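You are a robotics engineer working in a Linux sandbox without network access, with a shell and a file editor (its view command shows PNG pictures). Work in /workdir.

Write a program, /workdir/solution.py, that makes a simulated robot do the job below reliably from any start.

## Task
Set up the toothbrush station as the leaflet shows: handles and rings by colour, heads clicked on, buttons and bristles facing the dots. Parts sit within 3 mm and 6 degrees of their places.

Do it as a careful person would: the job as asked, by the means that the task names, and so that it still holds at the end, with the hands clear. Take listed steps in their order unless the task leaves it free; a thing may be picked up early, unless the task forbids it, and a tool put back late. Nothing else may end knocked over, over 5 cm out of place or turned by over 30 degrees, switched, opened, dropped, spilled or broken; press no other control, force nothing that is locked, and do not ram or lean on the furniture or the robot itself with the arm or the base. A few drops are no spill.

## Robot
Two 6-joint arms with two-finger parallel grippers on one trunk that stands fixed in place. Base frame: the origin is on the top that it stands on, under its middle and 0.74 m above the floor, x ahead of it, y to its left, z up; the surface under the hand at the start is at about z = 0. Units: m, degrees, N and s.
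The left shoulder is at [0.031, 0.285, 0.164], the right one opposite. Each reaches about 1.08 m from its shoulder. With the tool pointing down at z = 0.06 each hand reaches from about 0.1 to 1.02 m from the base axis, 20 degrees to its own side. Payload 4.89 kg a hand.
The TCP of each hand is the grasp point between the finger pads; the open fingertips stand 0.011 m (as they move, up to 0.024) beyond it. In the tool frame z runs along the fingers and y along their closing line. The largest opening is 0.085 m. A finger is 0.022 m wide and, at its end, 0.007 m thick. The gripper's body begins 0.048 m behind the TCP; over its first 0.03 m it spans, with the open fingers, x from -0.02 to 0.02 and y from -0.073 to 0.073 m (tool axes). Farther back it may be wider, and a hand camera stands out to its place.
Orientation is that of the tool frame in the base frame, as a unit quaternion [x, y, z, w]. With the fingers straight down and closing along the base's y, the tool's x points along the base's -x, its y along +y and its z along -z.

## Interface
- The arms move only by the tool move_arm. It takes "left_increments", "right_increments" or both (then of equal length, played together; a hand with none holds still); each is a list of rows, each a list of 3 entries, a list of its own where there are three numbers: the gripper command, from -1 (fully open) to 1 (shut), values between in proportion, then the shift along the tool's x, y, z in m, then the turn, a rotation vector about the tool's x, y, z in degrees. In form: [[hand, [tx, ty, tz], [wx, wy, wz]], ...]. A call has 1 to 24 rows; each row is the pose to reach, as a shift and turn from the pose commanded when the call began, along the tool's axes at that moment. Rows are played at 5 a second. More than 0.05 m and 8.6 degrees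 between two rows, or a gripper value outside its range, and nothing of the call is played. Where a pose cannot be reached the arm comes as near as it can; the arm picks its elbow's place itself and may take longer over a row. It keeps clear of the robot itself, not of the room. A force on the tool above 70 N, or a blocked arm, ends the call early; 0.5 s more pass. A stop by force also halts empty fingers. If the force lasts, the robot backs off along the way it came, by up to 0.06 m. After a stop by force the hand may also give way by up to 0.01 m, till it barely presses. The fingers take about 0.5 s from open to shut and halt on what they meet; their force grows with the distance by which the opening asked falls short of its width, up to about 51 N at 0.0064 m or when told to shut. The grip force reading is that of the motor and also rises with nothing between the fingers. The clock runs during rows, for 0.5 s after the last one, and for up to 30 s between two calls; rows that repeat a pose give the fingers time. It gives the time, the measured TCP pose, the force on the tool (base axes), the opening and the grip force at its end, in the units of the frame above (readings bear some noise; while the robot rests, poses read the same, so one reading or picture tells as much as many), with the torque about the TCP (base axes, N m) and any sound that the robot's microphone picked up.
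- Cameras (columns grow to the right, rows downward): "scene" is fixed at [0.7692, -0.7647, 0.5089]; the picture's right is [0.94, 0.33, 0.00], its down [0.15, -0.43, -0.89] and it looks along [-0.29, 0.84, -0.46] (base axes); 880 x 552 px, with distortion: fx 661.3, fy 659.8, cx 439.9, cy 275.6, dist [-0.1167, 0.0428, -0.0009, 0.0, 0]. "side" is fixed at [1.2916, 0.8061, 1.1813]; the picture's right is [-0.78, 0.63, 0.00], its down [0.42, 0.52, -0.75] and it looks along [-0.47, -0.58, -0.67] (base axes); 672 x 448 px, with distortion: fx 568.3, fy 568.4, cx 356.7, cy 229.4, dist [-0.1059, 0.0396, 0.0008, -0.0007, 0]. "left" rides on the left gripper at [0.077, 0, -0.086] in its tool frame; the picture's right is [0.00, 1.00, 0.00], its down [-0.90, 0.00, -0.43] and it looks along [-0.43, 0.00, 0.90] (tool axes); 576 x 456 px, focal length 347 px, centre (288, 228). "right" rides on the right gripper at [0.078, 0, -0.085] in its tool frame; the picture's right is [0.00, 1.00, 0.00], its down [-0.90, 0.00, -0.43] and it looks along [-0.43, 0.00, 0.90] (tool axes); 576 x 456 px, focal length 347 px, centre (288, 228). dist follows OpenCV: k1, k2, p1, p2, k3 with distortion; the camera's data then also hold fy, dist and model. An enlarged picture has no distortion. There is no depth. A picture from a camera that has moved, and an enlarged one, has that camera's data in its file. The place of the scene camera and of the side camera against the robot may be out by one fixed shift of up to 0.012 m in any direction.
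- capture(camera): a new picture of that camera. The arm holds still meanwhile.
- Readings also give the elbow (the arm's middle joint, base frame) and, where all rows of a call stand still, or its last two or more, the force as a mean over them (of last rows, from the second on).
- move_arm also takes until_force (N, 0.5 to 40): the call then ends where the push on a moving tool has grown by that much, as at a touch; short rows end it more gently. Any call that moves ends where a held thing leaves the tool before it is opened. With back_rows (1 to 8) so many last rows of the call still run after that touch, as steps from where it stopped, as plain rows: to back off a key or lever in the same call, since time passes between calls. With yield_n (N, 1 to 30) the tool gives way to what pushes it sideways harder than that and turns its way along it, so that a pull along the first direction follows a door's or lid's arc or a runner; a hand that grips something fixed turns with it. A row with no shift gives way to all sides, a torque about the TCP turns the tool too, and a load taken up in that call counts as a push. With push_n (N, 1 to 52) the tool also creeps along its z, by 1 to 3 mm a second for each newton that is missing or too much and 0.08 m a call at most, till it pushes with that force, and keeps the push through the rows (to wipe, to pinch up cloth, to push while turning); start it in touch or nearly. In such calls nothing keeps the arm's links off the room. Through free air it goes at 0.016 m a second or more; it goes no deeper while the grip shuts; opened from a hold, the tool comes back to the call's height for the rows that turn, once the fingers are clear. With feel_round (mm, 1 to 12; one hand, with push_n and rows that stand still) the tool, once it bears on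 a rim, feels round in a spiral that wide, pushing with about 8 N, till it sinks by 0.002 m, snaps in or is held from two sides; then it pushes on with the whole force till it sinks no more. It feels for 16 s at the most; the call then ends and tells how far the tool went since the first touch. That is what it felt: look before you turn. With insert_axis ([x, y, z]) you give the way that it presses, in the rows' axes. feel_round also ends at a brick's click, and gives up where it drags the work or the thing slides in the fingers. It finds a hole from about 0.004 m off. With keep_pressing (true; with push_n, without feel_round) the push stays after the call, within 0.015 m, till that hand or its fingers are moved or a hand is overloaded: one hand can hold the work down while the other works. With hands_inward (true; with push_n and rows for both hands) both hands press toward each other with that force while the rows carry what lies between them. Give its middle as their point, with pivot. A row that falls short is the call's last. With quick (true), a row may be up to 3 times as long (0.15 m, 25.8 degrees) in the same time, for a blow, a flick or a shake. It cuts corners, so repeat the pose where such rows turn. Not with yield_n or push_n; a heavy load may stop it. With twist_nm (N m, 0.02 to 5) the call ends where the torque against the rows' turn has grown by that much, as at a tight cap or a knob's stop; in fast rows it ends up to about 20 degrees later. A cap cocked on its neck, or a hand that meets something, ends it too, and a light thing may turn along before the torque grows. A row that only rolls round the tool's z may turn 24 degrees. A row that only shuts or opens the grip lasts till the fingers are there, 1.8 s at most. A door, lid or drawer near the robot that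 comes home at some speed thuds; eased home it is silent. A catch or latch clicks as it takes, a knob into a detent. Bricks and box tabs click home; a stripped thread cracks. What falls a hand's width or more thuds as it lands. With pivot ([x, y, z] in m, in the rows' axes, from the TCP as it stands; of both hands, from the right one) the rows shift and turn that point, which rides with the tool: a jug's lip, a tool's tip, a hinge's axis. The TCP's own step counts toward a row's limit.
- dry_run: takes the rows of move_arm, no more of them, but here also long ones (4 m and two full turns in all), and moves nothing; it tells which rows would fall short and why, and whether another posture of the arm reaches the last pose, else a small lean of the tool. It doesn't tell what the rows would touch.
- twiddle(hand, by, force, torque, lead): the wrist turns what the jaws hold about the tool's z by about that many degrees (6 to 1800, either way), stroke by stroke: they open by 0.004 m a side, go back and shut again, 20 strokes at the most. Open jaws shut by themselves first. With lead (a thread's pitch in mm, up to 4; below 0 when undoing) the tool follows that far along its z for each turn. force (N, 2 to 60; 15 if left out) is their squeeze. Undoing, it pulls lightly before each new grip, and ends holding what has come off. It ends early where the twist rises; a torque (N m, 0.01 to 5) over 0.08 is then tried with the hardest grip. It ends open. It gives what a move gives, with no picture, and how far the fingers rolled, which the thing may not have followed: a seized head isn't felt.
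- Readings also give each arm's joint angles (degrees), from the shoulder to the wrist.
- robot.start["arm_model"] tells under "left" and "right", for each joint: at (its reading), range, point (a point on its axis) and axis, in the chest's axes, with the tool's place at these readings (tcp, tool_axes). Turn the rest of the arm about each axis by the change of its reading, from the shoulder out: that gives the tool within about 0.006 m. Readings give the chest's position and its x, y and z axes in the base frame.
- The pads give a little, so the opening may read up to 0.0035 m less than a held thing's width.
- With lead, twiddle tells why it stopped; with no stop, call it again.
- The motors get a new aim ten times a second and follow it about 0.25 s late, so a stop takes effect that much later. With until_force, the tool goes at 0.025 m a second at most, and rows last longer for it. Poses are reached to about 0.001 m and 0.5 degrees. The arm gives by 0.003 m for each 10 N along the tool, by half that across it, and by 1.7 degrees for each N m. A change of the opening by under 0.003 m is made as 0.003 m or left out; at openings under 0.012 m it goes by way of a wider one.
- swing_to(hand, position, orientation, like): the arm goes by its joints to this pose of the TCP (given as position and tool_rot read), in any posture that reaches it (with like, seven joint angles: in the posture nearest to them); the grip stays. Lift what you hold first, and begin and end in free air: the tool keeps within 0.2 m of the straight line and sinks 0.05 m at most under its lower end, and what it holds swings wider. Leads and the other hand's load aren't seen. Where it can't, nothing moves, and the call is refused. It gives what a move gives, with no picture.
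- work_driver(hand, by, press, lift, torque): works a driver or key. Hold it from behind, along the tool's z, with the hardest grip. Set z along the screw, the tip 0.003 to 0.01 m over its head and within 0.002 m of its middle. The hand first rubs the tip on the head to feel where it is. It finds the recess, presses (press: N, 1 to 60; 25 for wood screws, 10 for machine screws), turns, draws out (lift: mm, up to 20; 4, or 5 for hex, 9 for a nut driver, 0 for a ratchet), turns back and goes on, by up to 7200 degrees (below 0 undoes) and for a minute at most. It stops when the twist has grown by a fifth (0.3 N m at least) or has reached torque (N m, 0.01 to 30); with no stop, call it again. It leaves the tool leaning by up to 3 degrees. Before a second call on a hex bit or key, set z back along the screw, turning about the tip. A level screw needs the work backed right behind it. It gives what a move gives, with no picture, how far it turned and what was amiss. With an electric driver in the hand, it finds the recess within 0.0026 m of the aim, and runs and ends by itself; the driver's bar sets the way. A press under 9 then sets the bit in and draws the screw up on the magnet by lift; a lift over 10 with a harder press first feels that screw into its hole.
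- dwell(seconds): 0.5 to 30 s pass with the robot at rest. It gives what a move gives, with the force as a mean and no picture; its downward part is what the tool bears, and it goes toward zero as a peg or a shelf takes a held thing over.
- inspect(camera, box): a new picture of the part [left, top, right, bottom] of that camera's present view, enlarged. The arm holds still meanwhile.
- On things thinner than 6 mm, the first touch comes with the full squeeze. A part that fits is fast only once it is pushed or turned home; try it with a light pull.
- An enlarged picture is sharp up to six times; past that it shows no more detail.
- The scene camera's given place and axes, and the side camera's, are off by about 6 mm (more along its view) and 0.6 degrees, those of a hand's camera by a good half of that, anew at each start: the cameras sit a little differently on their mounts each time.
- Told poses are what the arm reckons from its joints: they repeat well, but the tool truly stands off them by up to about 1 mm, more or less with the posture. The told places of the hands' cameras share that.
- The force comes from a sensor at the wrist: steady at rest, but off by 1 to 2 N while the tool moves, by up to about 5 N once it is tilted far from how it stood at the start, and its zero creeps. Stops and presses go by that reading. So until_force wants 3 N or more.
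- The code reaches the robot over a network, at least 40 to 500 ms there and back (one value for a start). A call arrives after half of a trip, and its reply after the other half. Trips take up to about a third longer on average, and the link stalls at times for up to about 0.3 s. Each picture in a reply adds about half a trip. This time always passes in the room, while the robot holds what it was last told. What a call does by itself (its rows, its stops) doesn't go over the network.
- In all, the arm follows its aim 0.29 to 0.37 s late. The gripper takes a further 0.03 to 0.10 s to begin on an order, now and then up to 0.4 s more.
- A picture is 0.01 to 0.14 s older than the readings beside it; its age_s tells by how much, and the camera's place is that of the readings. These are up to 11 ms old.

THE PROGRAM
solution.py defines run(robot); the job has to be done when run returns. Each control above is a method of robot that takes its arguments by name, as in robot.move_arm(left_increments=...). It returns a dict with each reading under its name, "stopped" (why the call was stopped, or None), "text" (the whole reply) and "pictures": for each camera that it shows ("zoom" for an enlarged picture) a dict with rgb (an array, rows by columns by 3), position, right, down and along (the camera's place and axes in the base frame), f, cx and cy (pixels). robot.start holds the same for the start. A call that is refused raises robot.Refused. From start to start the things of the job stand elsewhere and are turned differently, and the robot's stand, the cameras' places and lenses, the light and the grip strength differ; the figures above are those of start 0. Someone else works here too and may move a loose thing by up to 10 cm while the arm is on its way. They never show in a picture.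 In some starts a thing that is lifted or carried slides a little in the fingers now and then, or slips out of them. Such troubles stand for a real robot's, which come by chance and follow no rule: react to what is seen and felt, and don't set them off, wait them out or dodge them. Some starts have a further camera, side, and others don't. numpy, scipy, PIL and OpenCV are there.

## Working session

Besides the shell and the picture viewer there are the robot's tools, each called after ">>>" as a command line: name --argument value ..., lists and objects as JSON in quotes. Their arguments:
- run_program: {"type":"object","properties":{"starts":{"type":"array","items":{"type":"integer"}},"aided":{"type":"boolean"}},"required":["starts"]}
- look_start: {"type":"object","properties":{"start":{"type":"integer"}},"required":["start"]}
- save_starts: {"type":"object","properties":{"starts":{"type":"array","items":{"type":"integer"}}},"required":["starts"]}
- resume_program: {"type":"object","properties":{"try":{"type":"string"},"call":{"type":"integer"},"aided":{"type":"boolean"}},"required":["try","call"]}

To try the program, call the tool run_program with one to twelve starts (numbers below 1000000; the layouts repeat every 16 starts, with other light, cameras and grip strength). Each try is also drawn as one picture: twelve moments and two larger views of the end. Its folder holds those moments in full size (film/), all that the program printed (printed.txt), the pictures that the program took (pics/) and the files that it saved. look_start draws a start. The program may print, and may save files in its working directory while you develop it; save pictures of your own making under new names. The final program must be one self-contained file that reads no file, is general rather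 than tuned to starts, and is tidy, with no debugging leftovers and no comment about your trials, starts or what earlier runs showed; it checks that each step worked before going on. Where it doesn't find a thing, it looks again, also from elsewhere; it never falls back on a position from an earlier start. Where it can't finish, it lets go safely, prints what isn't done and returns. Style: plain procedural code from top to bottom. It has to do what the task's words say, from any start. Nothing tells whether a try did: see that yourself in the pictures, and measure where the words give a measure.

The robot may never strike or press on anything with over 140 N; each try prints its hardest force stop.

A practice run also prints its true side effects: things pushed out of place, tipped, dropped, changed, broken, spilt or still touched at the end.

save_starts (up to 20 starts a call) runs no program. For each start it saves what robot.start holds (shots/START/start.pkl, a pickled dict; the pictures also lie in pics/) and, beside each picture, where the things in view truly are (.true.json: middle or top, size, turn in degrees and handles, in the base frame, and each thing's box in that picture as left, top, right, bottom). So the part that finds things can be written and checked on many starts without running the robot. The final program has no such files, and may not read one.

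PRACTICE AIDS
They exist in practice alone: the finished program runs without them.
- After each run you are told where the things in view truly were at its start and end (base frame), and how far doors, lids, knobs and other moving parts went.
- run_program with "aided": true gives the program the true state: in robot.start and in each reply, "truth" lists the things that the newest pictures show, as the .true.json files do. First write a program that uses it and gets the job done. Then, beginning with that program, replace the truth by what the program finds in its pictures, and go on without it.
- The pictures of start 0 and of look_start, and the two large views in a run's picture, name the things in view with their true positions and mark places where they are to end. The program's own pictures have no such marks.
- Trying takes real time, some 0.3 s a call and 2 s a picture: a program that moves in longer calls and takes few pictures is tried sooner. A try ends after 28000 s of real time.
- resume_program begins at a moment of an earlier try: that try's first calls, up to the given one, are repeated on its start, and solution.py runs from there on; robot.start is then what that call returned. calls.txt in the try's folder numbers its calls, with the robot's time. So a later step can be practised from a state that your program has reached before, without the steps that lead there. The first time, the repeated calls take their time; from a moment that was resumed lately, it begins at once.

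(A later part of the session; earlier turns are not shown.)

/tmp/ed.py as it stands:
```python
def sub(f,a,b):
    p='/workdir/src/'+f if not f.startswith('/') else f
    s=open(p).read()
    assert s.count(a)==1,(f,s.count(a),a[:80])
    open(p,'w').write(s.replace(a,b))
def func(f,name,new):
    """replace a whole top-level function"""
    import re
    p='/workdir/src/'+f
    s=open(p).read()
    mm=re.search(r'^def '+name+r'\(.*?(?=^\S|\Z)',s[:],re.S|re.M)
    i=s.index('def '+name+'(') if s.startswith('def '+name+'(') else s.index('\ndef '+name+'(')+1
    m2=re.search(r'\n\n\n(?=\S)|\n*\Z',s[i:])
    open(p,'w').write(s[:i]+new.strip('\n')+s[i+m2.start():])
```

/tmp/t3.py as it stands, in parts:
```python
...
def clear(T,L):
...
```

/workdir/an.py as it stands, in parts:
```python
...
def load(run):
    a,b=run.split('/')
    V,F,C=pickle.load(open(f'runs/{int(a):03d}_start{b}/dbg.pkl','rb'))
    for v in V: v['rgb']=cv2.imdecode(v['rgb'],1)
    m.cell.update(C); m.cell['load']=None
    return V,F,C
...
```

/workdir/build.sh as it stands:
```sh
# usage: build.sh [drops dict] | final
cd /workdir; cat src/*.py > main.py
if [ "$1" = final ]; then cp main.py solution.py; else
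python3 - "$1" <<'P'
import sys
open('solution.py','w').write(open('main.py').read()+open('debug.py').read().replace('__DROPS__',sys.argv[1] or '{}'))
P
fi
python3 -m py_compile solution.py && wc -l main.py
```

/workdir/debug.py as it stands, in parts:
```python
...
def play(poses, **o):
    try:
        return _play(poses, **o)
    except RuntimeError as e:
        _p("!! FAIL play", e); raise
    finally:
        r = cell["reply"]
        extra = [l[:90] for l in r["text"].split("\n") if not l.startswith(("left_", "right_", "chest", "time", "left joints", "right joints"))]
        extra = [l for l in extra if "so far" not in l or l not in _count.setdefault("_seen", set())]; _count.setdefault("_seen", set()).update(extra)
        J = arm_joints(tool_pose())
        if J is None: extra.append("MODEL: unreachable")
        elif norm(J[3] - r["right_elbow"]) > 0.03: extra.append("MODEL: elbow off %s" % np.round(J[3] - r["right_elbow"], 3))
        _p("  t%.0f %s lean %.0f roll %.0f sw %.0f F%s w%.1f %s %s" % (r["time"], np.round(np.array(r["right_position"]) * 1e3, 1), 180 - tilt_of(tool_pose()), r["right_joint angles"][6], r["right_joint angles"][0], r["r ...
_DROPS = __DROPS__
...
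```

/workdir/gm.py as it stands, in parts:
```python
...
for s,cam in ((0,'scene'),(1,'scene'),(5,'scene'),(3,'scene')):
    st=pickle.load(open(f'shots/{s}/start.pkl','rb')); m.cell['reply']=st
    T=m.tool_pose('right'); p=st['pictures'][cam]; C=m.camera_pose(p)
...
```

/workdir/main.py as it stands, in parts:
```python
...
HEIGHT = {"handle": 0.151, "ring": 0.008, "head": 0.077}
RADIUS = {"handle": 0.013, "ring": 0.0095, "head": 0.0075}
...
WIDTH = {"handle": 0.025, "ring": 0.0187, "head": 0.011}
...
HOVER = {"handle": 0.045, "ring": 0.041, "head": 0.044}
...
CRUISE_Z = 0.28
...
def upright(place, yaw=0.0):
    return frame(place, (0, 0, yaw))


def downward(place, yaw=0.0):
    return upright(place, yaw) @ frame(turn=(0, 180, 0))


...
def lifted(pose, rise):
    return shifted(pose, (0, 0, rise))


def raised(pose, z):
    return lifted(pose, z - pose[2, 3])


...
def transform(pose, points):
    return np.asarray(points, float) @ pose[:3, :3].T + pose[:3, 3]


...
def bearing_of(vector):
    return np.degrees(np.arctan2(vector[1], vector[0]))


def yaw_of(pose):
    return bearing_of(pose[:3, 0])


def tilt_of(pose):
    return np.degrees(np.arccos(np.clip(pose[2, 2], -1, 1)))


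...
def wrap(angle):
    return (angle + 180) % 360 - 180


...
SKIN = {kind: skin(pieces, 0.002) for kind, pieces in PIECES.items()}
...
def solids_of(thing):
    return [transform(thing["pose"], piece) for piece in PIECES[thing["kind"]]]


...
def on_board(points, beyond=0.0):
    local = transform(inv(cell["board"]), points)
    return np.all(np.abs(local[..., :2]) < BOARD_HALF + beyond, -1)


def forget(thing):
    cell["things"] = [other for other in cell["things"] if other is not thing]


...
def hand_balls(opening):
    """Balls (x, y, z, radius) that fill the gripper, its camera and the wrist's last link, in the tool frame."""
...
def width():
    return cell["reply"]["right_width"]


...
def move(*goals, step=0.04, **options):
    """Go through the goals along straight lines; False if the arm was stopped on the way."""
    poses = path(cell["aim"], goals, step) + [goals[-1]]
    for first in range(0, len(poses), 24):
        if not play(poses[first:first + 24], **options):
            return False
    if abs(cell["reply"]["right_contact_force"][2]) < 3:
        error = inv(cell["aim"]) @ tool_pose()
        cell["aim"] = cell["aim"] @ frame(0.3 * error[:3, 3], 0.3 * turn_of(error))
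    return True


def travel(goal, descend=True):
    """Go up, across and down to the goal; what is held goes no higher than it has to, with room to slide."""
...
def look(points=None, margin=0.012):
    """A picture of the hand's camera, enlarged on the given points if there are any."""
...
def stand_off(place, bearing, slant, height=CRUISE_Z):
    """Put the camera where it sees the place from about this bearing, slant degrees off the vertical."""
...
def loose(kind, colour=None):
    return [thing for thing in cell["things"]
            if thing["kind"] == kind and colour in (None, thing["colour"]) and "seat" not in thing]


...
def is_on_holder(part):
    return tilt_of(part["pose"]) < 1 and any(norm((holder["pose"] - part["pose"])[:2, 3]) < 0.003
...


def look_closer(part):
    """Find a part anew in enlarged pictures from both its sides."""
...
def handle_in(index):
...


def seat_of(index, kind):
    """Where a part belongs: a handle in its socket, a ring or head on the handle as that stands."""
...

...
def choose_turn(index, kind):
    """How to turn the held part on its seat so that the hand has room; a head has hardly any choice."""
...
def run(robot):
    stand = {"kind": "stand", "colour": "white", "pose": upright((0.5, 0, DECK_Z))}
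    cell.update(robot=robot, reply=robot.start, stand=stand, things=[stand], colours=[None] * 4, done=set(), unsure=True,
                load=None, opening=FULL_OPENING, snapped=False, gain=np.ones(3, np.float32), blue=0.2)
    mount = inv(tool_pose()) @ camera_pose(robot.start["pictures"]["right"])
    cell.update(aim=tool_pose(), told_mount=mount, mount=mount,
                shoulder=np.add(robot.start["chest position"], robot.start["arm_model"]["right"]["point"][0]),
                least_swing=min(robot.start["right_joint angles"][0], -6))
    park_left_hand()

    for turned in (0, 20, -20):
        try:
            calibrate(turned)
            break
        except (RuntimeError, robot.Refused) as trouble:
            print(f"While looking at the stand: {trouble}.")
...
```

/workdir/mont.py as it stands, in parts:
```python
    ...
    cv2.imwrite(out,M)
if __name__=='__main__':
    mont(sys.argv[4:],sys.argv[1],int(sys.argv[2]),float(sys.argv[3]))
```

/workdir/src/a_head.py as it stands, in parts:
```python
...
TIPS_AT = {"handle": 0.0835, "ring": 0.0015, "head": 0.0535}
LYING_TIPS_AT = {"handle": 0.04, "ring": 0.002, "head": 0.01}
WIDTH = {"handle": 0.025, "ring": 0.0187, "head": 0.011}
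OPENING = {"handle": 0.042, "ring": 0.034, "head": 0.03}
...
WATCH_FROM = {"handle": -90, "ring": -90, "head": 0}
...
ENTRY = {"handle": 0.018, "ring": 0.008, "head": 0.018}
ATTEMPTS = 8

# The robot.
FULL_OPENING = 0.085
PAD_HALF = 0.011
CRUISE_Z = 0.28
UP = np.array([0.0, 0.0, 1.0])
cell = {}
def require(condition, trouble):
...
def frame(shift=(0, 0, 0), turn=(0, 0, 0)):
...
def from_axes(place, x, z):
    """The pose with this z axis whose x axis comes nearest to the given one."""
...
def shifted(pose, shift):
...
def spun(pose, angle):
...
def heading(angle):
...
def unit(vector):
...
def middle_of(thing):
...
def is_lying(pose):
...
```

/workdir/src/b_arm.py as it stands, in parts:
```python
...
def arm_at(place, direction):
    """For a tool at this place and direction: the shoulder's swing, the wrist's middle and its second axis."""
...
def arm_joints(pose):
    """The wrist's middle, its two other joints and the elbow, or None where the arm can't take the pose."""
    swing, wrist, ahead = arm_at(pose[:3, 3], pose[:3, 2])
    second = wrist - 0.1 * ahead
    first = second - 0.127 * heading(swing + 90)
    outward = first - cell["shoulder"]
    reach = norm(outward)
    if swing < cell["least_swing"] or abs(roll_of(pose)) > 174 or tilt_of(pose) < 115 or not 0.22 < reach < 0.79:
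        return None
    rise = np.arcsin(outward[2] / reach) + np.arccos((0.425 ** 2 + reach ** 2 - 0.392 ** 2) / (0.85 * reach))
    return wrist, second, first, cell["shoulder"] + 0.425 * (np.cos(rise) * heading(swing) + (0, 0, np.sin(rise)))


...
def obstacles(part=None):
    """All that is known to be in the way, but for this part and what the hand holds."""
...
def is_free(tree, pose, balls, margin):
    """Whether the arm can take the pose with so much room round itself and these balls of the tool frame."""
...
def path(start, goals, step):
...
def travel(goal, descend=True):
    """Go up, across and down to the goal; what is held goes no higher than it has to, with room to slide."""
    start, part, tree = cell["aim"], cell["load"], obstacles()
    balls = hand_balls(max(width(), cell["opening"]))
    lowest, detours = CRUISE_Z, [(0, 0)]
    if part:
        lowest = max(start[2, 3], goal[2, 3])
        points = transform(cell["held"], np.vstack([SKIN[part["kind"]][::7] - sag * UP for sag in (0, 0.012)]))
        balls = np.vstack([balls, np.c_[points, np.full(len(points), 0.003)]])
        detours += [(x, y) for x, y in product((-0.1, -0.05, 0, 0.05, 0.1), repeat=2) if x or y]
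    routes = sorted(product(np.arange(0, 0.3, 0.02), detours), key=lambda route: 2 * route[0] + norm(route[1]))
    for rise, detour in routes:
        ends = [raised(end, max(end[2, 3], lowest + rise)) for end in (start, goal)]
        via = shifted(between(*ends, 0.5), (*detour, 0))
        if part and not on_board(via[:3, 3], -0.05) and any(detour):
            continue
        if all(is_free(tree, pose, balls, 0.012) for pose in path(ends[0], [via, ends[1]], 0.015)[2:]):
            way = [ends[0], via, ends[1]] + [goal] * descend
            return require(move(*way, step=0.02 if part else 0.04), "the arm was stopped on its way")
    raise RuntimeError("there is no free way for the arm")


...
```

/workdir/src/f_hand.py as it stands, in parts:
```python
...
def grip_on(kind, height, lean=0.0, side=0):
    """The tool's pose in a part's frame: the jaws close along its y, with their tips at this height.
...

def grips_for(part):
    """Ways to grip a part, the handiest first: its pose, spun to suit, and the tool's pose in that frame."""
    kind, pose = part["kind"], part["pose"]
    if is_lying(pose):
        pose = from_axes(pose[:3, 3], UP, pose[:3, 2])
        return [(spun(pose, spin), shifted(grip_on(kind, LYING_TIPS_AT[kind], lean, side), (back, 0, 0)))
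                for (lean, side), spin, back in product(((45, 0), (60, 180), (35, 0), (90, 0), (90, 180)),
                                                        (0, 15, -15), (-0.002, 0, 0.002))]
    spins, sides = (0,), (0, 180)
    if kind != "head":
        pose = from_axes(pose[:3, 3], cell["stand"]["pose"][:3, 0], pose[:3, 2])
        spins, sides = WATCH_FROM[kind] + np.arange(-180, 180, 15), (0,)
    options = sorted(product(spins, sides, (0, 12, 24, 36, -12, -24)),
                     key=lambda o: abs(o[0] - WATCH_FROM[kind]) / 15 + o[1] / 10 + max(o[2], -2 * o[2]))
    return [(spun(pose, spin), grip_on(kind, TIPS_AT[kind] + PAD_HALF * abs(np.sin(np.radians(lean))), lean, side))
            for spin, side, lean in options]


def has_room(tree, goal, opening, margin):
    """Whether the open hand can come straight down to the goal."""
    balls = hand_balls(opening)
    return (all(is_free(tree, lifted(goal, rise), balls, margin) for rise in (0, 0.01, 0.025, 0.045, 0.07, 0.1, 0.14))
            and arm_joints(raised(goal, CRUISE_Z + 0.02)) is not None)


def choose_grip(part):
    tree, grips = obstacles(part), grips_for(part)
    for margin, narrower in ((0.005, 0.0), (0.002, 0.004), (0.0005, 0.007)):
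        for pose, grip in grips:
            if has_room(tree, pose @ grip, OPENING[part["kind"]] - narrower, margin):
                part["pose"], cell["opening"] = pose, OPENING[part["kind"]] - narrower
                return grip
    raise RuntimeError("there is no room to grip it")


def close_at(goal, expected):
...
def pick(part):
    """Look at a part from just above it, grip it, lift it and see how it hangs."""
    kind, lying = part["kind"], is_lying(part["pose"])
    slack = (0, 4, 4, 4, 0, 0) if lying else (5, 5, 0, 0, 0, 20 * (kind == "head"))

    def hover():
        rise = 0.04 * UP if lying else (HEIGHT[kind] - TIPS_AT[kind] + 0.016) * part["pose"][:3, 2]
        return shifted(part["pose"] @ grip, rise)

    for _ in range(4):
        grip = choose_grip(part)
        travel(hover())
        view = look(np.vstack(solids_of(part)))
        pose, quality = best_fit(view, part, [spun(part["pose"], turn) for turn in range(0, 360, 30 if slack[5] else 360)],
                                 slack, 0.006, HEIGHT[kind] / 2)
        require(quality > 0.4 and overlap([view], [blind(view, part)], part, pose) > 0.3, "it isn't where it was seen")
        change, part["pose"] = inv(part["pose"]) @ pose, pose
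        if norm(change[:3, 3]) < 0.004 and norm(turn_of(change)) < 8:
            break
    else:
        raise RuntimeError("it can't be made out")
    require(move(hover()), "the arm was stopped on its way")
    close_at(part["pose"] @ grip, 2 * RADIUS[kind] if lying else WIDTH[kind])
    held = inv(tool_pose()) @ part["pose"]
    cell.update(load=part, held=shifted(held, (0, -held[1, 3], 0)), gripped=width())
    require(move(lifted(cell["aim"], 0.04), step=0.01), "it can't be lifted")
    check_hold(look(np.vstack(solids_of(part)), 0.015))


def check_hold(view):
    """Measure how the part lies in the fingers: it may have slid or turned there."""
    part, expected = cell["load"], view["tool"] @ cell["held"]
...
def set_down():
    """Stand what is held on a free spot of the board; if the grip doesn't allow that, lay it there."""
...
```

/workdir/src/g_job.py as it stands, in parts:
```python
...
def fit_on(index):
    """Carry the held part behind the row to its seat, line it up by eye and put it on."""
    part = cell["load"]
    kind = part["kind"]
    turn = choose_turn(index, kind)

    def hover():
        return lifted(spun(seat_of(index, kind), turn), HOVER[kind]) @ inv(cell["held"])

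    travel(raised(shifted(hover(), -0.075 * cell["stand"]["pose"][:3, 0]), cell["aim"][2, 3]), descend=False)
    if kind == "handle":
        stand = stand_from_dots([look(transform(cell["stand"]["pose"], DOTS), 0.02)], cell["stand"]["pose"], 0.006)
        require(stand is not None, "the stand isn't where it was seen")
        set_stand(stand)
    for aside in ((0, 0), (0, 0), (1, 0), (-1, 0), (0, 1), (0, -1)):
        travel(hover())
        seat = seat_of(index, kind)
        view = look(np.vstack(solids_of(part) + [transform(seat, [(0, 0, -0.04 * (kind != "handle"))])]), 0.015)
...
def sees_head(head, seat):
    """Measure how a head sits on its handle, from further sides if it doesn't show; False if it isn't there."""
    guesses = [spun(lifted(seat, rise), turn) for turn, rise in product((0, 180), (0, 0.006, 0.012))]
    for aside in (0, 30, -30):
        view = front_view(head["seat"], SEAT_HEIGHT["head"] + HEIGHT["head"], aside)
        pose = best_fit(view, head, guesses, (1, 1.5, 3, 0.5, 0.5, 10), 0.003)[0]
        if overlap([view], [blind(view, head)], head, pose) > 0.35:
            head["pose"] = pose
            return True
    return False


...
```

```bash
cd /workdir && cat > /tmp/e4.py <<'E'
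import sys; sys.path.insert(0,'/tmp')
from ed import *
sub('b_arm.py','''    return wrist, second, first, cell["shoulder"] + 0.425 * (np.cos(rise) * heading(swing) + (0, 0, np.sin(rise)))
''','''    along = np.cos(rise) * heading(swing) + np.sin(rise) * UP
    to_leaflet = np.array([cell["board"][0, 3], 0, 0]) + LEAFLET_TOP - cell["shoulder"] - 0.138 * heading(swing + 90)
    if to_leaflet[::2] @ unit(along[::2] * (-1, 1))[::-1] < 0.04:
        return None
    return wrist, second, first, cell["shoulder"] + 0.425 * along
''')
sub('a_head.py','''ATTEMPTS = 8
''','''ATTEMPTS = 8

# The leaflet's top edge, which the upper arm has to stay behind: from the board's middle, and over the table.
LEAFLET_TOP = np.array([-0.36, 0.0, 0.265])
''')
sub('b_arm.py','''        if all(is_free(tree, pose, balls, 0.012) for pose in path(ends[0], [via, ends[1]], 0.015)[2:]):
''','''        poses = path(ends[0], [via, ends[1]], 0.015)
        if all(is_free(tree, pose, balls, min(0.012, 0.004 * k)) for k, pose in enumerate(poses)):
''')
sub('g_job.py','''head, pose) > 0.35:''','''head, pose) > 0.25:''')
func('f_hand.py','grips_for','''
def grips_for(part):
    """Groups of ways to grip a part, the handiest first: its pose, spun to suit, and the tool's pose in that frame.

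    A lying part is best gripped at a slant, so that it can be stood up; from straight above it can only be moved.
    """
    kind, pose = part["kind"], part["pose"]
    if is_lying(pose):
        pose = from_axes(pose[:3, 3], UP, pose[:3, 2])
        return [[(spun(pose, spin), shifted(grip_on(kind, LYING_TIPS_AT[kind], lean, side), (back, 0, 0)))
                 for (lean, side), spin, back in product(slants, (0, 15, -15), (-0.002, 0, 0.002))]
                for slants in (((45, 0), (60, 180), (35, 0)), ((90, 0), (90, 180)))]
    spins, sides = (0,), (0, 180)
    if kind != "head":
        pose = from_axes(pose[:3, 3], cell["stand"]["pose"][:3, 0], pose[:3, 2])
        spins, sides = WATCH_FROM[kind] + np.arange(-180, 180, 15), (0,)
    options = sorted(product(spins, sides, (0, 12, 24, 36, -12, -24)),
                     key=lambda o: abs(o[0] - WATCH_FROM[kind]) / 15 + o[1] / 10 + max(o[2], -2 * o[2]))
    return [[(spun(pose, spin), grip_on(kind, TIPS_AT[kind] + PAD_HALF * abs(np.sin(np.radians(lean))), lean, side))
             for spin, side, lean in options]]
''')
func('f_hand.py','choose_grip','''
def choose_grip(part):
    tree = obstacles(part)
    for grips, (margin, narrower) in product(grips_for(part), ((0.005, 0.0), (0.002, 0.004), (0.0005, 0.007))):
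        for pose, grip in grips:
            if has_room(tree, pose @ grip, OPENING[part["kind"]] - narrower, margin):
                part["pose"], cell["opening"] = pose, OPENING[part["kind"]] - narrower
                return grip
    raise RuntimeError("there is no room to grip it")
''')
E
python3 /tmp/e4.py && bash build.sh && cat > /tmp/t5.py <<'E'
import sys,time; sys.path.insert(0,'/workdir')
from an import *
def d(T):
    sw,wr,ah=m.arm_at(T[:3,3],T[:3,2])
    first=wr-0.1*ah-0.127*m.heading(sw+90); o=first-m.cell['shoulder']; reach=np.linalg.norm(o)
    rise=np.arcsin(o[2]/reach)+np.arccos((0.425**2+reach**2-0.392**2)/(0.85*reach))
    along=np.cos(rise)*m.heading(sw)+np.sin(rise)*m.UP
    t=np.array([m.cell['board'][0,3],0,0])+m.LEAFLET_TOP-m.cell['shoulder']-0.138*m.heading(sw+90)
    return t[::2]@m.unit(along[::2]*(-1,1))[::-1]
for s in (1,2,4,6,9,10,15,20):
    V,F,C=load('13/%d'%s)
    rows=sorted((round(d(v['tool']),3),v['id'],v['who'],m.arm_joints(v['tool']) is not None) for v in V)
    print(s,round(m.cell['board'][0,3],3),rows[:7])
E
python3 /tmp/t5.py
```

```text
1408 main.py
1 0.505 [(np.float64(0.043), 34, 'pick', True), (np.float64(0.046), 33, 'pick', True), (np.float64(0.067), 21, 'pick', True), (np.float64(0.072), 20, 'pick', True), (np.float64(0.074), 36, 'fit_on', True), (np.float64(0.076), 26, 'pick', True), (np.float64(0.08), 25, 'pick', True)]
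2 0.495 [(np.float64(0.039), 38, 'pick', False), (np.float64(0.044), 37, 'pick', True), (np.float64(0.063), 40, 'fit_on', True), (np.float64(0.067), 21, 'pick', True), (np.float64(0.072), 30, 'pick', True), (np.float64(0.073), 14, 'pick', True), (np.float64(0.073), 20, 'pick', True)]
4 0.498 [(np.float64(0.026), 34, 'pick', False), (np.float64(0.027), 35, 'pick', False), (np.float64(0.059), 46, 'pick', True), (np.float64(0.064), 45, 'pick', True), (np.float64(0.076), 21, 'pick', True), (np.float64(0.076), 26, 'pick', True), (np.float64(0.08), 25, 'pick', True)]
6 0.504 [(np.float64(0.033), 43, 'pick', False), (np.float64(0.033), 44, 'pick', False), (np.float64(0.055), 56, 'pick', True), (np.float64(0.059), 55, 'pick', True), (np.float64(0.075), 30, 'pick', True), (np.float64(0.079), 29, 'pick', True), (np.float64(0.079), 42, 'look_closer', True)]
9 0.49 [(np.float64(0.034), 34, 'pick', False), (np.float64(0.037), 33, 'pick', False), (np.float64(0.053), 21, 'pick', True), (np.float64(0.058), 20, 'pick', True), (np.float64(0.062), 26, 'pick', False), (np.float64(0.066), 25, 'pick', True), (np.float64(0.068), 37, 'front_view', True)]
10 0.507 [(np.float64(-0.007), 97, 'pick', False), (np.float64(-0.006), 89, 'pick', False), (np.float64(-0.006), 105, 'pick', False), (np.float64(0.034), 104, 'look_closer', False), (np.float64(0.037), 88, 'look_closer', False), (np.float64(0.037), 96, 'look_closer', False), (np.float64(0.038), 81, 'look_closer', False)]
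15 0.51 [(np.float64(0.06), 34, 'pick', True), (np.float64(0.065), 33, 'pick', True), (np.float64(0.072), 21, 'pick', True), (np.float64(0.072), 26, 'pick', True), (np.float64(0.076), 25, 'pick', True), (np.float64(0.078), 20, 'pick', True), (np.float64(0.087), 37, 'front_view', True)]
20 0.497 [(np.float64(0.058), 33, 'pick', True), (np.float64(0.063), 32, 'pick', True), (np.float64(0.076), 21, 'pick', True), (np.float64(0.076), 26, 'pick', True), (np.float64(0.08), 20, 'pick', True), (np.float64(0.08), 25, 'pick', True), (np.float64(0.083), 42, 'pick', True)]
```

```bash
cd /workdir && cat > plan.py <<'E'
"""planning-only tests with true poses and no simulator"""
import sys,time,json,glob,pickle; sys.path.insert(0,'/workdir')
import numpy as np, main as m
from scipy.spatial.transform import Rotation
C=m.cell
V,F,C0=pickle.load(open('runs/013_start9/dbg.pkl','rb'))
ref=V[13]['state']
LAY={}
for s in range(16):
    seen={}
    for f in glob.glob(f'shots/{s}/pics/*.true.json'):
        d=json.load(open(f))
        for t in (d if isinstance(d,list) else d.get('things',d.get('truth',[]))): seen[t['name']]=t
    st=pickle.load(open(f'shots/{s}/start.pkl','rb'))
    LAY[s]=(seen['blue work board']['centre'],seen['charging stand']['yaw']-90,st['right_joint angles'][0],st)
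class R: pass
LOG=[]
def fmove(*goals,**o):
    g=goals[-1]; C['aim']=g; LOG.append(goals)
    C['reply']['right_position']=g[:3,3]; C['reply']['right_tool_rot']=Rotation.from_matrix(g[:3,:3]).as_quat()
    if not C['load']: C['reply']['right_width']=C['opening']
    else: C['load']['pose']=g@C['held']
    return True
m.move=fmove; m.play=lambda poses,**o: fmove(*poses); m.settle=lambda *a:None
def setup(s):
    c,yaw,sw,st=LAY[s]
    T=m.upright((c[0],c[1],0.008),yaw)@np.linalg.inv(ref['board'])
    C.clear(); C.update(ref); C['things']=[dict(t,pose=T@t['pose']) for t in ref['things']]; C['stand']=C['things'][0]; C['board']=T@ref['board']
    r=R(); r.start=st
    C.update(robot=r,least_swing=min(sw,-6),load=None,opening=0.085,reply={'right_width':0.085,'right_contact_force':[0,0,0]})
    fmove(m.downward((0.46,-0.1,0.33),0))
def pick(part):
    kind=part['kind']; lying=m.is_lying(part['pose'])
    grip=m.choose_grip(part)
    rise=0.04*m.UP if lying else (m.HEIGHT[kind]-m.TIPS_AT[kind]+0.016)*part['pose'][:3,2]
    m.travel(m.shifted(part['pose']@grip,rise))
    fmove(part['pose']@grip); C.update(load=part,held=np.linalg.inv(grip),opening=0.0); C['reply']['right_width']=2*m.RADIUS[kind] if lying else m.WIDTH[kind]
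    fmove(m.lifted(C['aim'],0.04))
    return grip
def put(index):
    part=C['load']; kind=part['kind']; turn=m.choose_turn(index,kind)
    hover=m.lifted(m.spun(m.seat_of(index,kind),turn),m.HOVER[kind])@np.linalg.inv(C['held'])
    n=len(LOG)
    m.travel(m.raised(m.shifted(hover,-0.075*C['stand']['pose'][:3,0]),C['aim'][2,3]),descend=False)
    z=LOG[-1][0][2,3]
    m.travel(hover); m.travel(hover); extra=LOG[-1][0][2,3]-hover[2,3]
    C['load']=None; C['opening']=0.04; fmove(m.raised(C['aim'],0.28))
    part.update(pose=m.seat_of(index,kind),seat=index)
    if kind=='ring': m.forget(part); m.handle_in(index)['kind']='ringed'
    return turn,z,extra
def upto(kind,index,log=None):
    for k in m.HEIGHT:
        for i in (3,2,1,0):
            part=sorted(m.loose(k,'white' if k=='head' else C['colours'][i]),key=lambda p:p['pose'][1,3])[0]
            if (k,i)==(kind,index): return part
            if log is None:
                part.update(pose=m.seat_of(i,k),seat=i)
                if k=='ring': m.forget(part); m.handle_in(i)['kind']='ringed'
                continue
            grip=pick(part); lean=180-m.tilt_of(C['aim']); spin=m.wrap(m.yaw_of(part['pose'])-m.yaw_of(C['stand']['pose']))
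            turn,z,extra=put(i)
            log.append('%s%d L%.0f s%.0f t%.0f z%.0f%s'%(k[:2],i,lean,spin,turn,z*1e3,' +%.0f'%(extra*1e3) if extra>1e-4 else ''))
if __name__=='__main__':
    for s in range(16):
        setup(s); log=[]; t=time.time()
        try: upto(None,None,log)
        except RuntimeError as e: log.append('FAIL '+str(e))
        print(s,' | '.join(log),'%.1fs'%(time.time()-t))
E
python3 plan.py
```

```text
0 ha3 L0 s-90 t-90 z156 | ha2 L0 s-90 t-90 z156 | ha1 L12 s45 t-90 z157 | ha0 L12 s15 t-90 z157 | ri3 L0 s-90 t-90 z120 | ri2 L0 s-90 t-90 z120 | ri1 L0 s-90 t-90 z120 | ri0 L0 s-90 t-90 z120 | he3 L0 s-2 t0 z126 | he2 L0 s-1 t0 z186 | he1 L0 s2 t0 z186 | he0 L0 s3 t0 z186 5.7s
1 ha3 L0 s-90 t-90 z156 | ha2 L0 s-90 t-90 z156 | ha1 L24 s45 t-90 z158 | ha0 L24 s135 t-90 z158 | ri3 L0 s-90 t-90 z120 | ri2 L0 s-90 t-90 z120 | ri1 L0 s-90 t-90 z120 | ri0 L0 s-90 t-90 z120 | he3 L0 s-1 t0 z146 | he2 L0 s-2 t0 z186 | he1 L0 s3 t0 z186 | he0 L0 s2 t0 z186 5.0s
2 ha3 L12 s15 t-90 z157 | ha2 L12 s165 t-90 z177 | ha1 L24 s120 t-90 z178 | ha0 L24 s120 t-90 z158 | ri3 L0 s-90 t-90 z120 | ri2 L0 s-90 t-90 z120 | ri1 L0 s-90 t-90 z120 | ri0 L0 s-90 t-90 z120 | he3 L0 s-1 t0 z146 | he2 L0 s-2 t0 z186 | he1 L0 s3 t0 z186 | he0 L0 s2 t0 z186 5.1s
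3 ha3 L0 s-90 t-90 z156 | ha2 L0 s-90 t-90 z156 | ha1 L24 s30 t-90 z158 | ha0 L12 s60 t-90 z157 | ri3 L0 s-90 t-90 z120 | ri2 L0 s-90 t-90 z120 | ri1 L0 s-90 t-90 z120 | ri0 L0 s-90 t-90 z120 | he3 L0 s-2 t0 z126 | he2 L0 s-1 t0 z186 | he1 L0 s2 t0 z186 | he0 L0 s3 t0 z186 5.5s
4 ha3 L0 s-90 t-90 z156 | ha2 L0 s-90 t-90 z156 | ha1 L12 s15 t-90 z157 | ha0 L0 s-90 t-90 z156 | ri3 L0 s-90 t-90 z120 | ri2 L0 s-90 t-90 z120 | ri1 L0 s-90 t-90 z120 | ri0 L0 s-90 t-90 z120 | he3 L0 s-2 t0 z126 | he2 L0 s-1 t0 z186 | he1 L0 s2 t0 z186 | he0 L12 s3 t0 z168 5.0s
5 ha3 L0 s-90 t-90 z156 | ha2 L0 s-90 t-90 z156 | ha1 L12 s60 t-90 z157 | ha0 L12 s30 t-90 z157 | ri3 L0 s-90 t-90 z120 | ri2 L0 s-90 t-90 z120 | ri1 L0 s-90 t-90 z120 | ri0 L0 s-90 t-90 z120 | he3 L0 s-2 t0 z126 | he2 L0 s-1 t0 z186 | he1 L0 s2 t0 z186 | he0 L0 s3 t0 z186 5.6s
6 ha3 L0 s-90 t-90 z156 | ha2 L0 s-90 t-90 z156 | ha1 L12 s45 t-90 z157 | ha0 L12 s30 t-90 z157 | ri3 L0 s-90 t-90 z120 | ri2 L0 s-90 t-90 z120 | ri1 L0 s-90 t-90 z120 | ri0 L0 s-90 t-90 z120 | he3 L0 s-1 t0 z146 | he2 L0 s-2 t0 z186 | he1 L0 s3 t0 z186 | he0 L0 s2 t0 z186 5.1s
7 ha3 L0 s-90 t-90 z156 | ha2 L0 s-90 t-90 z156 | ha1 L0 s-90 t-90 z156 | ha0 L0 s-90 t-90 z156 | ri3 L0 s-90 t-90 z120 | ri2 L0 s-90 t-90 z120 | ri1 L0 s-90 t-90 z120 | ri0 L0 s-90 t-90 z120 | he3 L0 s-2 t0 z126 | he2 L0 s-1 t0 z186 | he1 L0 s2 t0 z186 | he0 L12 s3 t0 z168 5.0s
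8 ha3 L0 s-90 t-90 z156 | ha2 L0 s-90 t-90 z156 | ha1 L24 s30 t-90 z158 | ha0 L12 s60 t-90 z157 | ri3 L0 s-90 t-90 z120 | ri2 L0 s-90 t-90 z120 | ri1 L0 s-90 t-90 z120 | ri0 L0 s-90 t-90 z120 | he3 L0 s-2 t0 z126 | he2 L0 s-1 t0 z186 | he1 L0 s2 t0 z186 | he0 L0 s3 t0 z186 5.7s
9 ha3 L0 s-90 t-90 z156 | ha2 L0 s-90 t-90 z156 | ha1 L12 s60 t-90 z157 | ha0 L12 s135 t-90 z157 | ri3 L0 s-90 t-90 z120 | ri2 L0 s-90 t-90 z120 | ri1 L0 s-90 t-90 z120 | ri0 L0 s-90 t-90 z120 | he3 L0 s-2 t0 z126 | he2 L0 s-1 t0 z186 | he1 L0 s2 t0 z186 | he0 L0 s3 t0 z186 5.5s
10 ha3 L0 s-90 t-90 z156 | ha2 L0 s-90 t-90 z156 | ha1 L12 s15 t-90 z157 | ha0 L0 s-90 t-90 z156 | ri3 L0 s-90 t-90 z120 | ri2 L0 s-90 t-90 z120 | ri1 L0 s-90 t-90 z120 | ri0 L0 s-90 t-90 z120 | he3 L0 s-2 t0 z126 | he2 L0 s-1 t0 z186 | he1 L0 s2 t0 z186 | he0 L12 s3 t0 z168 5.2s
11 ha3 L0 s-90 t-90 z156 | ha2 L0 s-90 t-90 z156 | ha1 L12 s15 t-90 z157 | ha0 L0 s-90 t-90 z156 | ri3 L0 s-90 t-90 z120 | ri2 L0 s-90 t-90 z120 | ri1 L0 s-90 t-90 z120 | ri0 L0 s-90 t-90 z120 | he3 L0 s-1 t0 z146 | he2 L0 s-2 t0 z186 | he1 L0 s3 t0 z186 | he0 L0 s2 t0 z186 5.0s
12 ha3 L0 s-90 t-90 z156 | ha2 L0 s-90 t-90 z156 | ha1 L12 s30 t-90 z157 | ha0 L12 s150 t-90 z157 | ri3 L0 s-90 t-90 z120 | ri2 L0 s-90 t-90 z120 | ri1 L0 s-90 t-90 z120 | ri0 L0 s-90 t-90 z120 | he3 L0 s-1 t0 z146 | he2 L0 s-2 t0 z186 | he1 L0 s3 t0 z186 | he0 L0 s2 t0 z186 4.8s
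13 ha3 L0 s-90 t-90 z156 | ha2 L0 s-90 t-90 z156 | ha1 L12 s45 t-90 z157 | ha0 L12 s15 t-90 z157 | ri3 L0 s-90 t-90 z120 | ri2 L0 s-90 t-90 z120 | ri1 L0 s-90 t-90 z120 | ri0 L0 s-90 t-90 z120 | he3 L0 s-2 t0 z126 | he2 L0 s-1 t0 z186 | he1 L0 s2 t0 z186 | he0 L0 s3 t0 z186 5.4s
14 ha3 L0 s-90 t-90 z156 | ha2 L0 s-90 t-90 z156 | ha1 L12 s45 t-90 z157 | ha0 L12 s30 t-90 z157 | ri3 L0 s-90 t-90 z120 | ri2 L0 s-90 t-90 z120 | ri1 L0 s-90 t-90 z120 | ri0 L0 s-90 t-90 z120 | he3 L0 s-2 t0 z126 | he2 L0 s-1 t0 z186 | he1 L0 s2 t0 z186 | he0 L0 s3 t0 z186 5.6s
15 ha3 L0 s-90 t-90 z156 | ha2 L0 s-90 t-90 z156 | ha1 L24 s30 t-90 z158 | ha0 L12 s60 t-90 z157 | ri3 L0 s-90 t-90 z120 | ri2 L0 s-90 t-90 z120 | ri1 L0 s-90 t-90 z120 | ri0 L0 s-90 t-90 z120 | he3 L0 s-2 t0 z126 | he2 L0 s-1 t0 z186 | he1 L0 s2 t0 z186 | he0 L0 s3 t0 z186 5.4s
```

```bash
cd /workdir && python3 - <<'E'
import sys; sys.path.insert(0,'/tmp')
from ed import *
sub('f_hand.py','raised(goal, CRUISE_Z + 0.02)','raised(goal, CRUISE_Z)')
E
bash build.sh; cat > plan2.py <<'E'
from plan import *
import collections
m.lower=lambda goal,a,b: fmove(goal)
def rel():
    C['load']=None; C['opening']=0.04; fmove(m.raised(C['aim'],0.28))
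m.release=rel
kind=sys.argv[1]; N=int(sys.argv[2]); rng=np.random.default_rng(int(sys.argv[3]) if len(sys.argv)>3 else 0)
res=collections.Counter(); pts=[]
for n in range(N):
    s=int(rng.integers(16)); setup(s); index=int(rng.integers(4))
    part=upto(kind,index)
    a=part['pose'][:3,3]; b=m.seat_of(index,'handle')[:3,3]-(0.075*(rng.random()<0.75),0,0)
    tree=m.obstacles(part)
    for _ in range(200):
        u=rng.uniform(0.2,1); c=a*(1-u)+b*u+rng.normal(0,0.035,3); yaw=rng.uniform(0,360)
        x,y,_z=m.transform(np.linalg.inv(C['stand']['pose']),c)
        level=0.024 if -0.037<x<0.043 and abs(y)<0.125 else 0.008
        c[2]=level
        if kind=='ring': pose=m.upright(c,yaw) if rng.random()<0.9 else m.from_axes(c+(0,0,.0095)-0.004*m.heading(yaw),m.UP,m.heading(yaw))
        else: pose=m.from_axes(c+(0,0,m.RADIUS[kind])-m.HEIGHT[kind]/2*m.heading(yaw),m.UP,m.heading(yaw))
        P=m.transform(pose,m.SKIN[kind]); P=P[P[:,2]>level+0.003]
        if tree.query(P)[0].min()>0.0015 and m.on_board(c,-0.005): break
    part['pose']=pose; hist=[]; t=time.time()
    loc=m.transform(np.linalg.inv(C['stand']['pose']),c)
    try:
        for k in range(4):
            if not m.is_on_holder(part):
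                P=np.vstack(m.solids_of(part)); ac=m.bearing_of(part['pose'][:3,2])+90 if m.is_lying(part['pose']) else m.yaw_of(C['board'])+90
                hist.append('look')
                for be in (ac,ac+180): m.stand_off(P.mean(0),be,24)
            hist.append('pick'); grip=pick(part); hist[-1]+='%.0f'%(180-m.tilt_of(grip))
            if not m.is_lying(part['pose']): break
            hist.append('down'); m.set_down()
        else: raise RuntimeError('no stand')
        hist.append('put'); put(index); out='ok%d'%k
    except RuntimeError as e: out='FAIL %s %s'%(hist[-1],e)
    res[out]+=1; pts.append((loc,pose,out))
    if not out.startswith('ok') or k>1: print(s,index,np.round(loc[:2]*1e3),'yaw %.0f'%m.wrap(yaw),'lying' if m.is_lying(pose) else '',' '.join(h for h in hist if h!='look'),out,'%.0fs'%(time.time()-t),flush=True)
print(res)
E
(timeout 560 python3 plan2.py handle 60 > /tmp/ph.txt 2>&1 &) ; timeout 560 python3 plan2.py ring 80 > /tmp/pr.txt 2>&1; timeout 400 python3 plan2.py head 60 > /tmp/pe.txt 2>&1; tail -40 /tmp/ph.txt /tmp/pr.txt /tmp/pe.txt
```

```text
1408 main.pytail: option used in invalid context -- 4
```

```bash
for f in /tmp/ph.txt /tmp/pr.txt /tmp/pe.txt; do echo $f; tail -n 45 $f; done
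```

```text
/tmp/ph.txt
10 1 [  57. -156.] yaw 23 lying pick90 down pick45 down pick0 put ok2 1s
8 3 [ -85. -168.] yaw -161 lying pick90 down pick45 down pick0 put ok2 2s
8 2 [35. 16.] yaw -88 lying pick90 down pick45 down pick0 put ok2 2s
10 1 [-144. -187.] yaw 110 lying pick90 down pick45 down pick0 put ok2 1s
5 1 [-125. -165.] yaw 166 lying pick90 down pick45 down pick0 put ok2 1s
10 0 [ -46. -223.] yaw -106 lying pick90 down pick45 down pick0 put ok2 2s
6 1 [-121. -123.] yaw -11 lying pick90 down pick45 down pick0 put ok2 1s
2 1 [ -73. -117.] yaw -105 lying pick90 down pick45 down pick0 put ok2 1s
2 0 [-102.  -98.] yaw -125 lying pick90 down pick45 down pick0 put ok2 2s
11 1 [ -62. -156.] yaw -92 lying pick90 down pick45 down pick0 put ok2 1s
15 3 [-134. -170.] yaw -153 lying pick90 down pick45 down pick0 put ok2 1s
9 1 [ -84. -135.] yaw -78 lying pick90 down pick45 down pick0 put ok2 1s
Counter({'ok1': 48, 'ok2': 12})
/tmp/pr.txt
14 1 [-70.  64.] yaw -134 lying pick60 down pick45 down pick0 put ok2 1s
13 3 [-122.   55.] yaw -104 lying pick60 down pick45 down pick0 put ok2 1s
1 0 [-71. -87.] yaw 176 lying pick90 down pick45 down pick0 put ok2 1s
11 3 [-49.  51.] yaw 124 lying pick FAIL pick there is no room to grip it 0s
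10 3 [-128.   12.] yaw 142 lying pick60 down pick45 down pick0 put ok2 1s
11 2 [-126. -105.] yaw 176 lying pick90 down pick45 down pick0 put ok2 1s
8 0 [-133. -115.] yaw -124 lying pick90 down pick45 down pick0 put ok2 1s
9 1 [-11. -58.] yaw -64  pick FAIL pick there is no room to grip it 0s
10 3 [-19.  63.] yaw -118  pick FAIL pick there is no room to grip it 0s
Counter({'ok0': 70, 'ok2': 6, 'FAIL pick there is no room to grip it': 3, 'ok1': 1})
/tmp/pe.txt
1 3 [40. 86.] yaw -96 lying pick90 down pick45 down pick0 put ok2 2s
12 1 [ 13. 190.] yaw 4 lying pick90 down pick45 down pick0 put ok2 1s
1 1 [-84. -43.] yaw -49 lying pick90 down pick45 down pick0 put ok2 1s
10 3 [-15. 179.] yaw -43 lying pick90 down pick45 down pick0 put ok2 1s
4 3 [-81.  43.] yaw 89 lying pick60 down pick45 down pick0 put ok2 1s
9 0 [-31. -13.] yaw -158 lying pick FAIL pick there is no room to grip it 0s
11 2 [-91.  26.] yaw -154 lying pick FAIL pick there is no room to grip it 0s
7 0 [108.  37.] yaw 23 lying pick FAIL pick there is no room to grip it 0s
11 2 [-75.  22.] yaw -47 lying pick90 down pick45 down pick0 put ok2 1s
10 2 [-170.   26.] yaw -124 lying pick90 down pick45 down pick0 put ok2 1s
7 3 [-68.  92.] yaw -79 lying pick90 down pick45 down pick0 put ok2 1s
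1 1 [-28. -32.] yaw -72 lying pick90 down pick45 down pick0 put ok2 2s
11 1 [ 98. 134.] yaw 41 lying pick90 down pick45 down pick0 put ok2 2s
14 1 [-96.  27.] yaw -64 lying pick60 down pick45 down pick0 put ok2 1s
8 3 [-56.  98.] yaw -104 lying pick FAIL pick there is no room to grip it 0s
10 2 [  7. 166.] yaw -160 lying pick90 down pick60 down pick45 down pick0 put ok3 2s
10 0 [-62. 148.] yaw -3 lying pick90 down pick45 down pick0 put ok2 1s
12 3 [ 49. 135.] yaw 172 lying pick90 down pick45 down pick0 put ok2 2s
14 1 [-44. 244.] yaw 39 lying pick90 down pick45 down pick0 put ok2 1s
12 1 [-47. 160.] yaw 30 lying pick90 down pick45 down pick0 put ok2 1s
4 1 [-48. 158.] yaw 59 lying pick60 down pick45 down pick0 put ok2 1s
6 3 [ 30. 142.] yaw -15 lying pick90 down pick45 down pick0 put ok2 1s
9 2 [  2. 170.] yaw -86 lying pick90 down pick60 down pick60 down pick60 down FAIL down no stand 2s
12 2 [-77.  81.] yaw -56 lying pick90 down pick45 down pick0 put ok2 1s
3 2 [-88.  29.] yaw -178 lying pick FAIL pick there is no room to grip it 0s
2 3 [-38. 211.] yaw -82 lying pick90 down pick45 down pick0 put ok2 1s
11 3 [-18. 196.] yaw 139 lying pick90 down pick45 down pick0 put ok2 1s
4 2 [-54.  45.] yaw -100 lying pick FAIL pick there is no room to grip it 0s
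15 0 [-80. 104.] yaw -50 lying pick90 down pick45 down pick0 put ok2 1s
0 1 [-75.  82.] yaw 54 lying pick90 down pick45 down pick0 put ok2 1s
12 2 [-109.  126.] yaw -38 lying pick90 down pick45 down pick0 put ok2 1s
1 1 [57. 52.] yaw 96 lying pick FAIL pick there is no room to grip it 0s
9 0 [-58. 113.] yaw -105 lying pick90 down pick45 down pick0 put ok2 1s
9 0 [-62. -40.] yaw 67 lying pick90 down pick45 down pick0 put ok2 1s
14 0 [ -3. 161.] yaw -11 lying pick90 down pick45 down pick0 put ok2 1s
15 0 [ -4. 164.] yaw -18 lying pick90 down pick60 down pick0 put ok2 1s
14 0 [-20. 215.] yaw -74 lying pick90 down pick45 down pick0 put ok2 1s
15 1 [-36.  32.] yaw -95 lying pick90 down pick45 down pick0 put ok2 1s
6 3 [ 11. 119.] yaw -6 lying pick FAIL pick there is no room to grip it 0s
6 1 [ 50. 189.] yaw 72 lying pick90 down pick45 down pick0 put ok2 2s
11 3 [-105.   91.] yaw -61 lying pick60 down pick45 down pick0 put ok2 1s
12 3 [ 28. 157.] yaw 167 lying pick90 down pick45 down pick0 put ok2 2s
11 2 [-63.  76.] yaw 72 lying pick90 down pick45 down pick0 put ok2 1s
7 0 [ 68. -71.] yaw 89 lying pick90 down pick45 down pick0 put ok2 1s
Counter({'ok2': 39, 'ok1': 10, 'FAIL pick there is no room to grip it': 8, 'FAIL down no stand': 2, 'ok3': 1})
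```

```bash
cd /workdir && cat > /tmp/e5.py <<'E'
import sys; sys.path.insert(0,'/tmp')
from ed import *
sub('a_head.py','''LYING_TIPS_AT = {"handle": 0.04, "ring": 0.002, "head": 0.01}
''','''LYING_TIPS_AT = {"handle": (0.04, 0.065), "ring": (0.002, 0.005), "head": (0.01, 0.02)}
''')
sub('f_hand.py','''        return [[(spun(pose, spin), shifted(grip_on(kind, LYING_TIPS_AT[kind], lean, side), (back, 0, 0)))
                 for (lean, side), spin, back in product(slants, (0, 15, -15), (-0.002, 0, 0.002))]
                for slants in (((45, 0), (60, 180), (35, 0)), ((90, 0), (90, 180)))]
''','''        groups = (((45, 0), (55, 180), (35, 0)), list(product((90, 75, 105, 60, 120, 135), (0, 180))))
        return [[(spun(pose, spin), shifted(grip_on(kind, height, lean, side), (back, 0, 0)))
                 for spin, (lean, side), height, back in product((0, 15, -15), slants, heights, (-0.002, 0, 0.002))]
                for slants, heights in zip(groups, (LYING_TIPS_AT[kind][:1], LYING_TIPS_AT[kind]))]
''')
func('f_hand.py','choose_grip','''
def choose_grip(part):
    """The handiest grip for which there is room, or None."""
    tree = obstacles(part)
    for grips, (margin, narrower) in product(grips_for(part), ((0.005, 0.0), (0.002, 0.004), (0.0005, 0.007))):
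        for pose, grip in grips:
            if has_room(tree, pose @ grip, OPENING[part["kind"]] - narrower, margin):
                part["pose"], cell["opening"] = pose, OPENING[part["kind"]] - narrower
                return grip
    return None
''')
sub('f_hand.py','''    """Look at a part from just above it, grip it, lift it and see how it hangs."""''','''    """Look at a part from just above it, grip it, lift it and see how it hangs; False if there is no room for that."""''')
sub('f_hand.py','''        grip = choose_grip(part)
        travel(hover())
''','''        grip = choose_grip(part)
        if grip is None:
            return False
        travel(hover())
''')
sub('f_hand.py','''    check_hold(look(np.vstack(solids_of(part)), 0.015))


def check_hold''','''    check_hold(look(np.vstack(solids_of(part)), 0.015))
    return True


def check_hold''')
func('f_hand.py','fetch','''
def push_clear(part):
    """Push a part toward free room with the shut fingertips, and note where it should then lie."""
    tree, balls = obstacles(part), hand_balls(0)
    points = transform(part["pose"], SKIN[part["kind"]][::3])
    own, aim = cKDTree(points), np.r_[points[:, :2].mean(0), points[:, 2].min() + 0.003]

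    def room(way):
        gaps = [tree.query(points + 0.003 * UP + share * way)[0].min() for share in np.linspace(0.15, 1, 7)]
        return gaps[-1] * (min(gaps) > 0.002) * on_board(aim + way, -0.03)

    ways = [length * heading(angle) for length, angle in product((0.06, 0.035, 0.02), range(0, 360, 15))]
    leans = [(0, 0)] + list(product((20, 35, 50), range(0, 360, 30)))
    for way, (lean, toward), turn in product(sorted(filter(room, ways), key=room, reverse=True), leans, (0, 90, 180, 270)):
        tool = upright((0, 0, 0), bearing_of(way) + toward) @ frame(turn=(0, lean, 0)) @ downward((0, 0, 0), turn)
        tips = transform(tool, balls[balls[:, 3] == 0, :3])
        tool = shifted(tool, aim - tips[tips[:, 2] < tips[:, 2].min() + 0.001].mean(0))
        start = next(pose for pose in (shifted(tool, -back * unit(way)) for back in np.arange(0.01, 1, 0.003))
                     if np.all(own.query(transform(pose, balls[:, :3]))[0] > balls[:, 3] + 0.003))
        if all(has_room(tree, shifted(start, share * way), 0, 0.001) for share in (1, 0, 0.5)):
            cell["opening"] = 0.0
            travel(lifted(start, 0.04))
            require(move(start, step=0.005, until_force=5), "the fingers met something")
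            move(shifted(start, way), step=0.004, until_force=6)
            part["pose"] = shifted(part["pose"], way - 0.003 * unit(way))
            return move(raised(cell["aim"], CRUISE_Z))
    raise RuntimeError("there is no room to grip it")


def fetch(kind, colour, attempt):
    """Get a part into the fingers the right way up; one that lies is stood up first, one that is hemmed in is freed."""
    parts = sorted(loose(kind, colour), key=lambda part: (is_lying(part["pose"]), part["pose"][1, 3]))
    require(parts, "it can't be found")
    part = parts[attempt // 2 % len(parts)]
    for _ in range(6):
        part = part if is_on_holder(part) else look_closer(part)
        if not pick(part):
            push_clear(part)
        elif is_lying(part["pose"]):
            set_down()
        else:
            return
    raise RuntimeError("it can't be brought to stand")
''')
sub('g_job.py','-0.075 * cell["stand"]','-0.085 * cell["stand"]')
sub('/workdir/plan.py','''    grip=m.choose_grip(part)
''','''    grip=m.choose_grip(part)
    if grip is None: return None
''')
sub('/workdir/plan.py','-0.075*','-0.085*')
sub('/workdir/plan2.py','''for k in range(4):''','''for k in range(6):''')
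sub('/workdir/plan2.py','''grip=pick(part); hist''','''grip=pick(part)
            if grip is None:
                hist[-1]='push'; p0=part['pose'][:3,3].copy(); m.push_clear(part); hist[-1]+=str(np.round((part['pose'][:2,3]-p0[:2])*1e3))+'L%.0f'%(180-m.tilt_of(C['aim']))
                x,y,_z=m.transform(np.linalg.inv(C['stand']['pose']),m.middle_of(part))
                if not (-0.037<x<0.043 and abs(y)<0.125) and level>0.02: level=0.008; part['pose'][2,3]-=0.016
                continue
            hist''')
sub('/workdir/plan2.py','''or k>1:''','''or k>2 or 'push' in ''.join(hist):''')
E
python3 /tmp/e5.py && bash build.sh && (timeout 500 python3 plan2.py ring 250 1 > /tmp/pr.txt 2>&1 & timeout 500 python3 plan2.py head 120 1 > /tmp/pe.txt 2>&1; wait); for f in /tmp/pr.txt /tmp/pe.txt; do echo $f; tail -n 45 $f; done
```

```text
1443 main.py
/tmp/pr.txt
11 1 [-23. -68.] yaw 75 lying push[15.  9.]L20 push[16. -4.]L35 push FAIL push there is no room to grip it 16s
5 2 [-71.  38.] yaw 160 lying pick75 down pick90 down pick90 down pick90 down pick90 down pick90 down FAIL down no stand 2s
1 3 [-100.   58.] yaw -143 lying pick90 down pick90 down pick90 down pick90 down pick90 down pick90 down FAIL down no stand 2s
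Counter({'ok0': 227, 'ok2': 11, 'ok1': 9, 'FAIL down no stand': 2, 'FAIL push there is no room to grip it': 1})
/tmp/pe.txt
4 2 [  1. 218.] yaw -80 lying pick75 down pick90 down pick45 down pick0 put ok3 1s
5 2 [35. 48.] yaw 99 lying push[ -4. -16.]L20 pick90 down pick45 down pick0 put ok3 17s
4 2 [ 46. 155.] yaw -145 lying pick75 down pick75 down pick75 down pick75 down pick75 down pick75 down FAIL down no stand 2s
9 0 [ -7. -63.] yaw -165 lying push[31.  8.]L20 push[-16.  -4.]L0 push[16.  4.]L20 push[-16.  -4.]L0 push[16.  4.]L20 push[-16.  -4.]L0 FAIL push[-16.  -4.]L0 no stand 18s
2 3 [-65. 160.] yaw -40 lying push[-57.   0.]L20 pick90 down pick45 down pick0 put ok3 3s
14 0 [-40. 149.] yaw 69 lying push[15. 55.]L50 pick90 down pick45 down pick0 put ok3 4s
13 1 [-27. 109.] yaw 83 lying push[-55. -15.]L35 pick55 down pick0 put ok2 3s
7 2 [-41. 150.] yaw -137 lying pick90 down pick90 down pick90 down pick90 down pick90 down pick90 down FAIL down no stand 2s
3 2 [ 4. 64.] yaw 167 lying push[15. -9.]L50 pick105 down pick45 down pick0 put ok3 4s
Counter({'ok2': 80, 'ok1': 32, 'ok3': 5, 'FAIL down no stand': 2, 'FAIL push[-16.  -4.]L0 no stand': 1})
```

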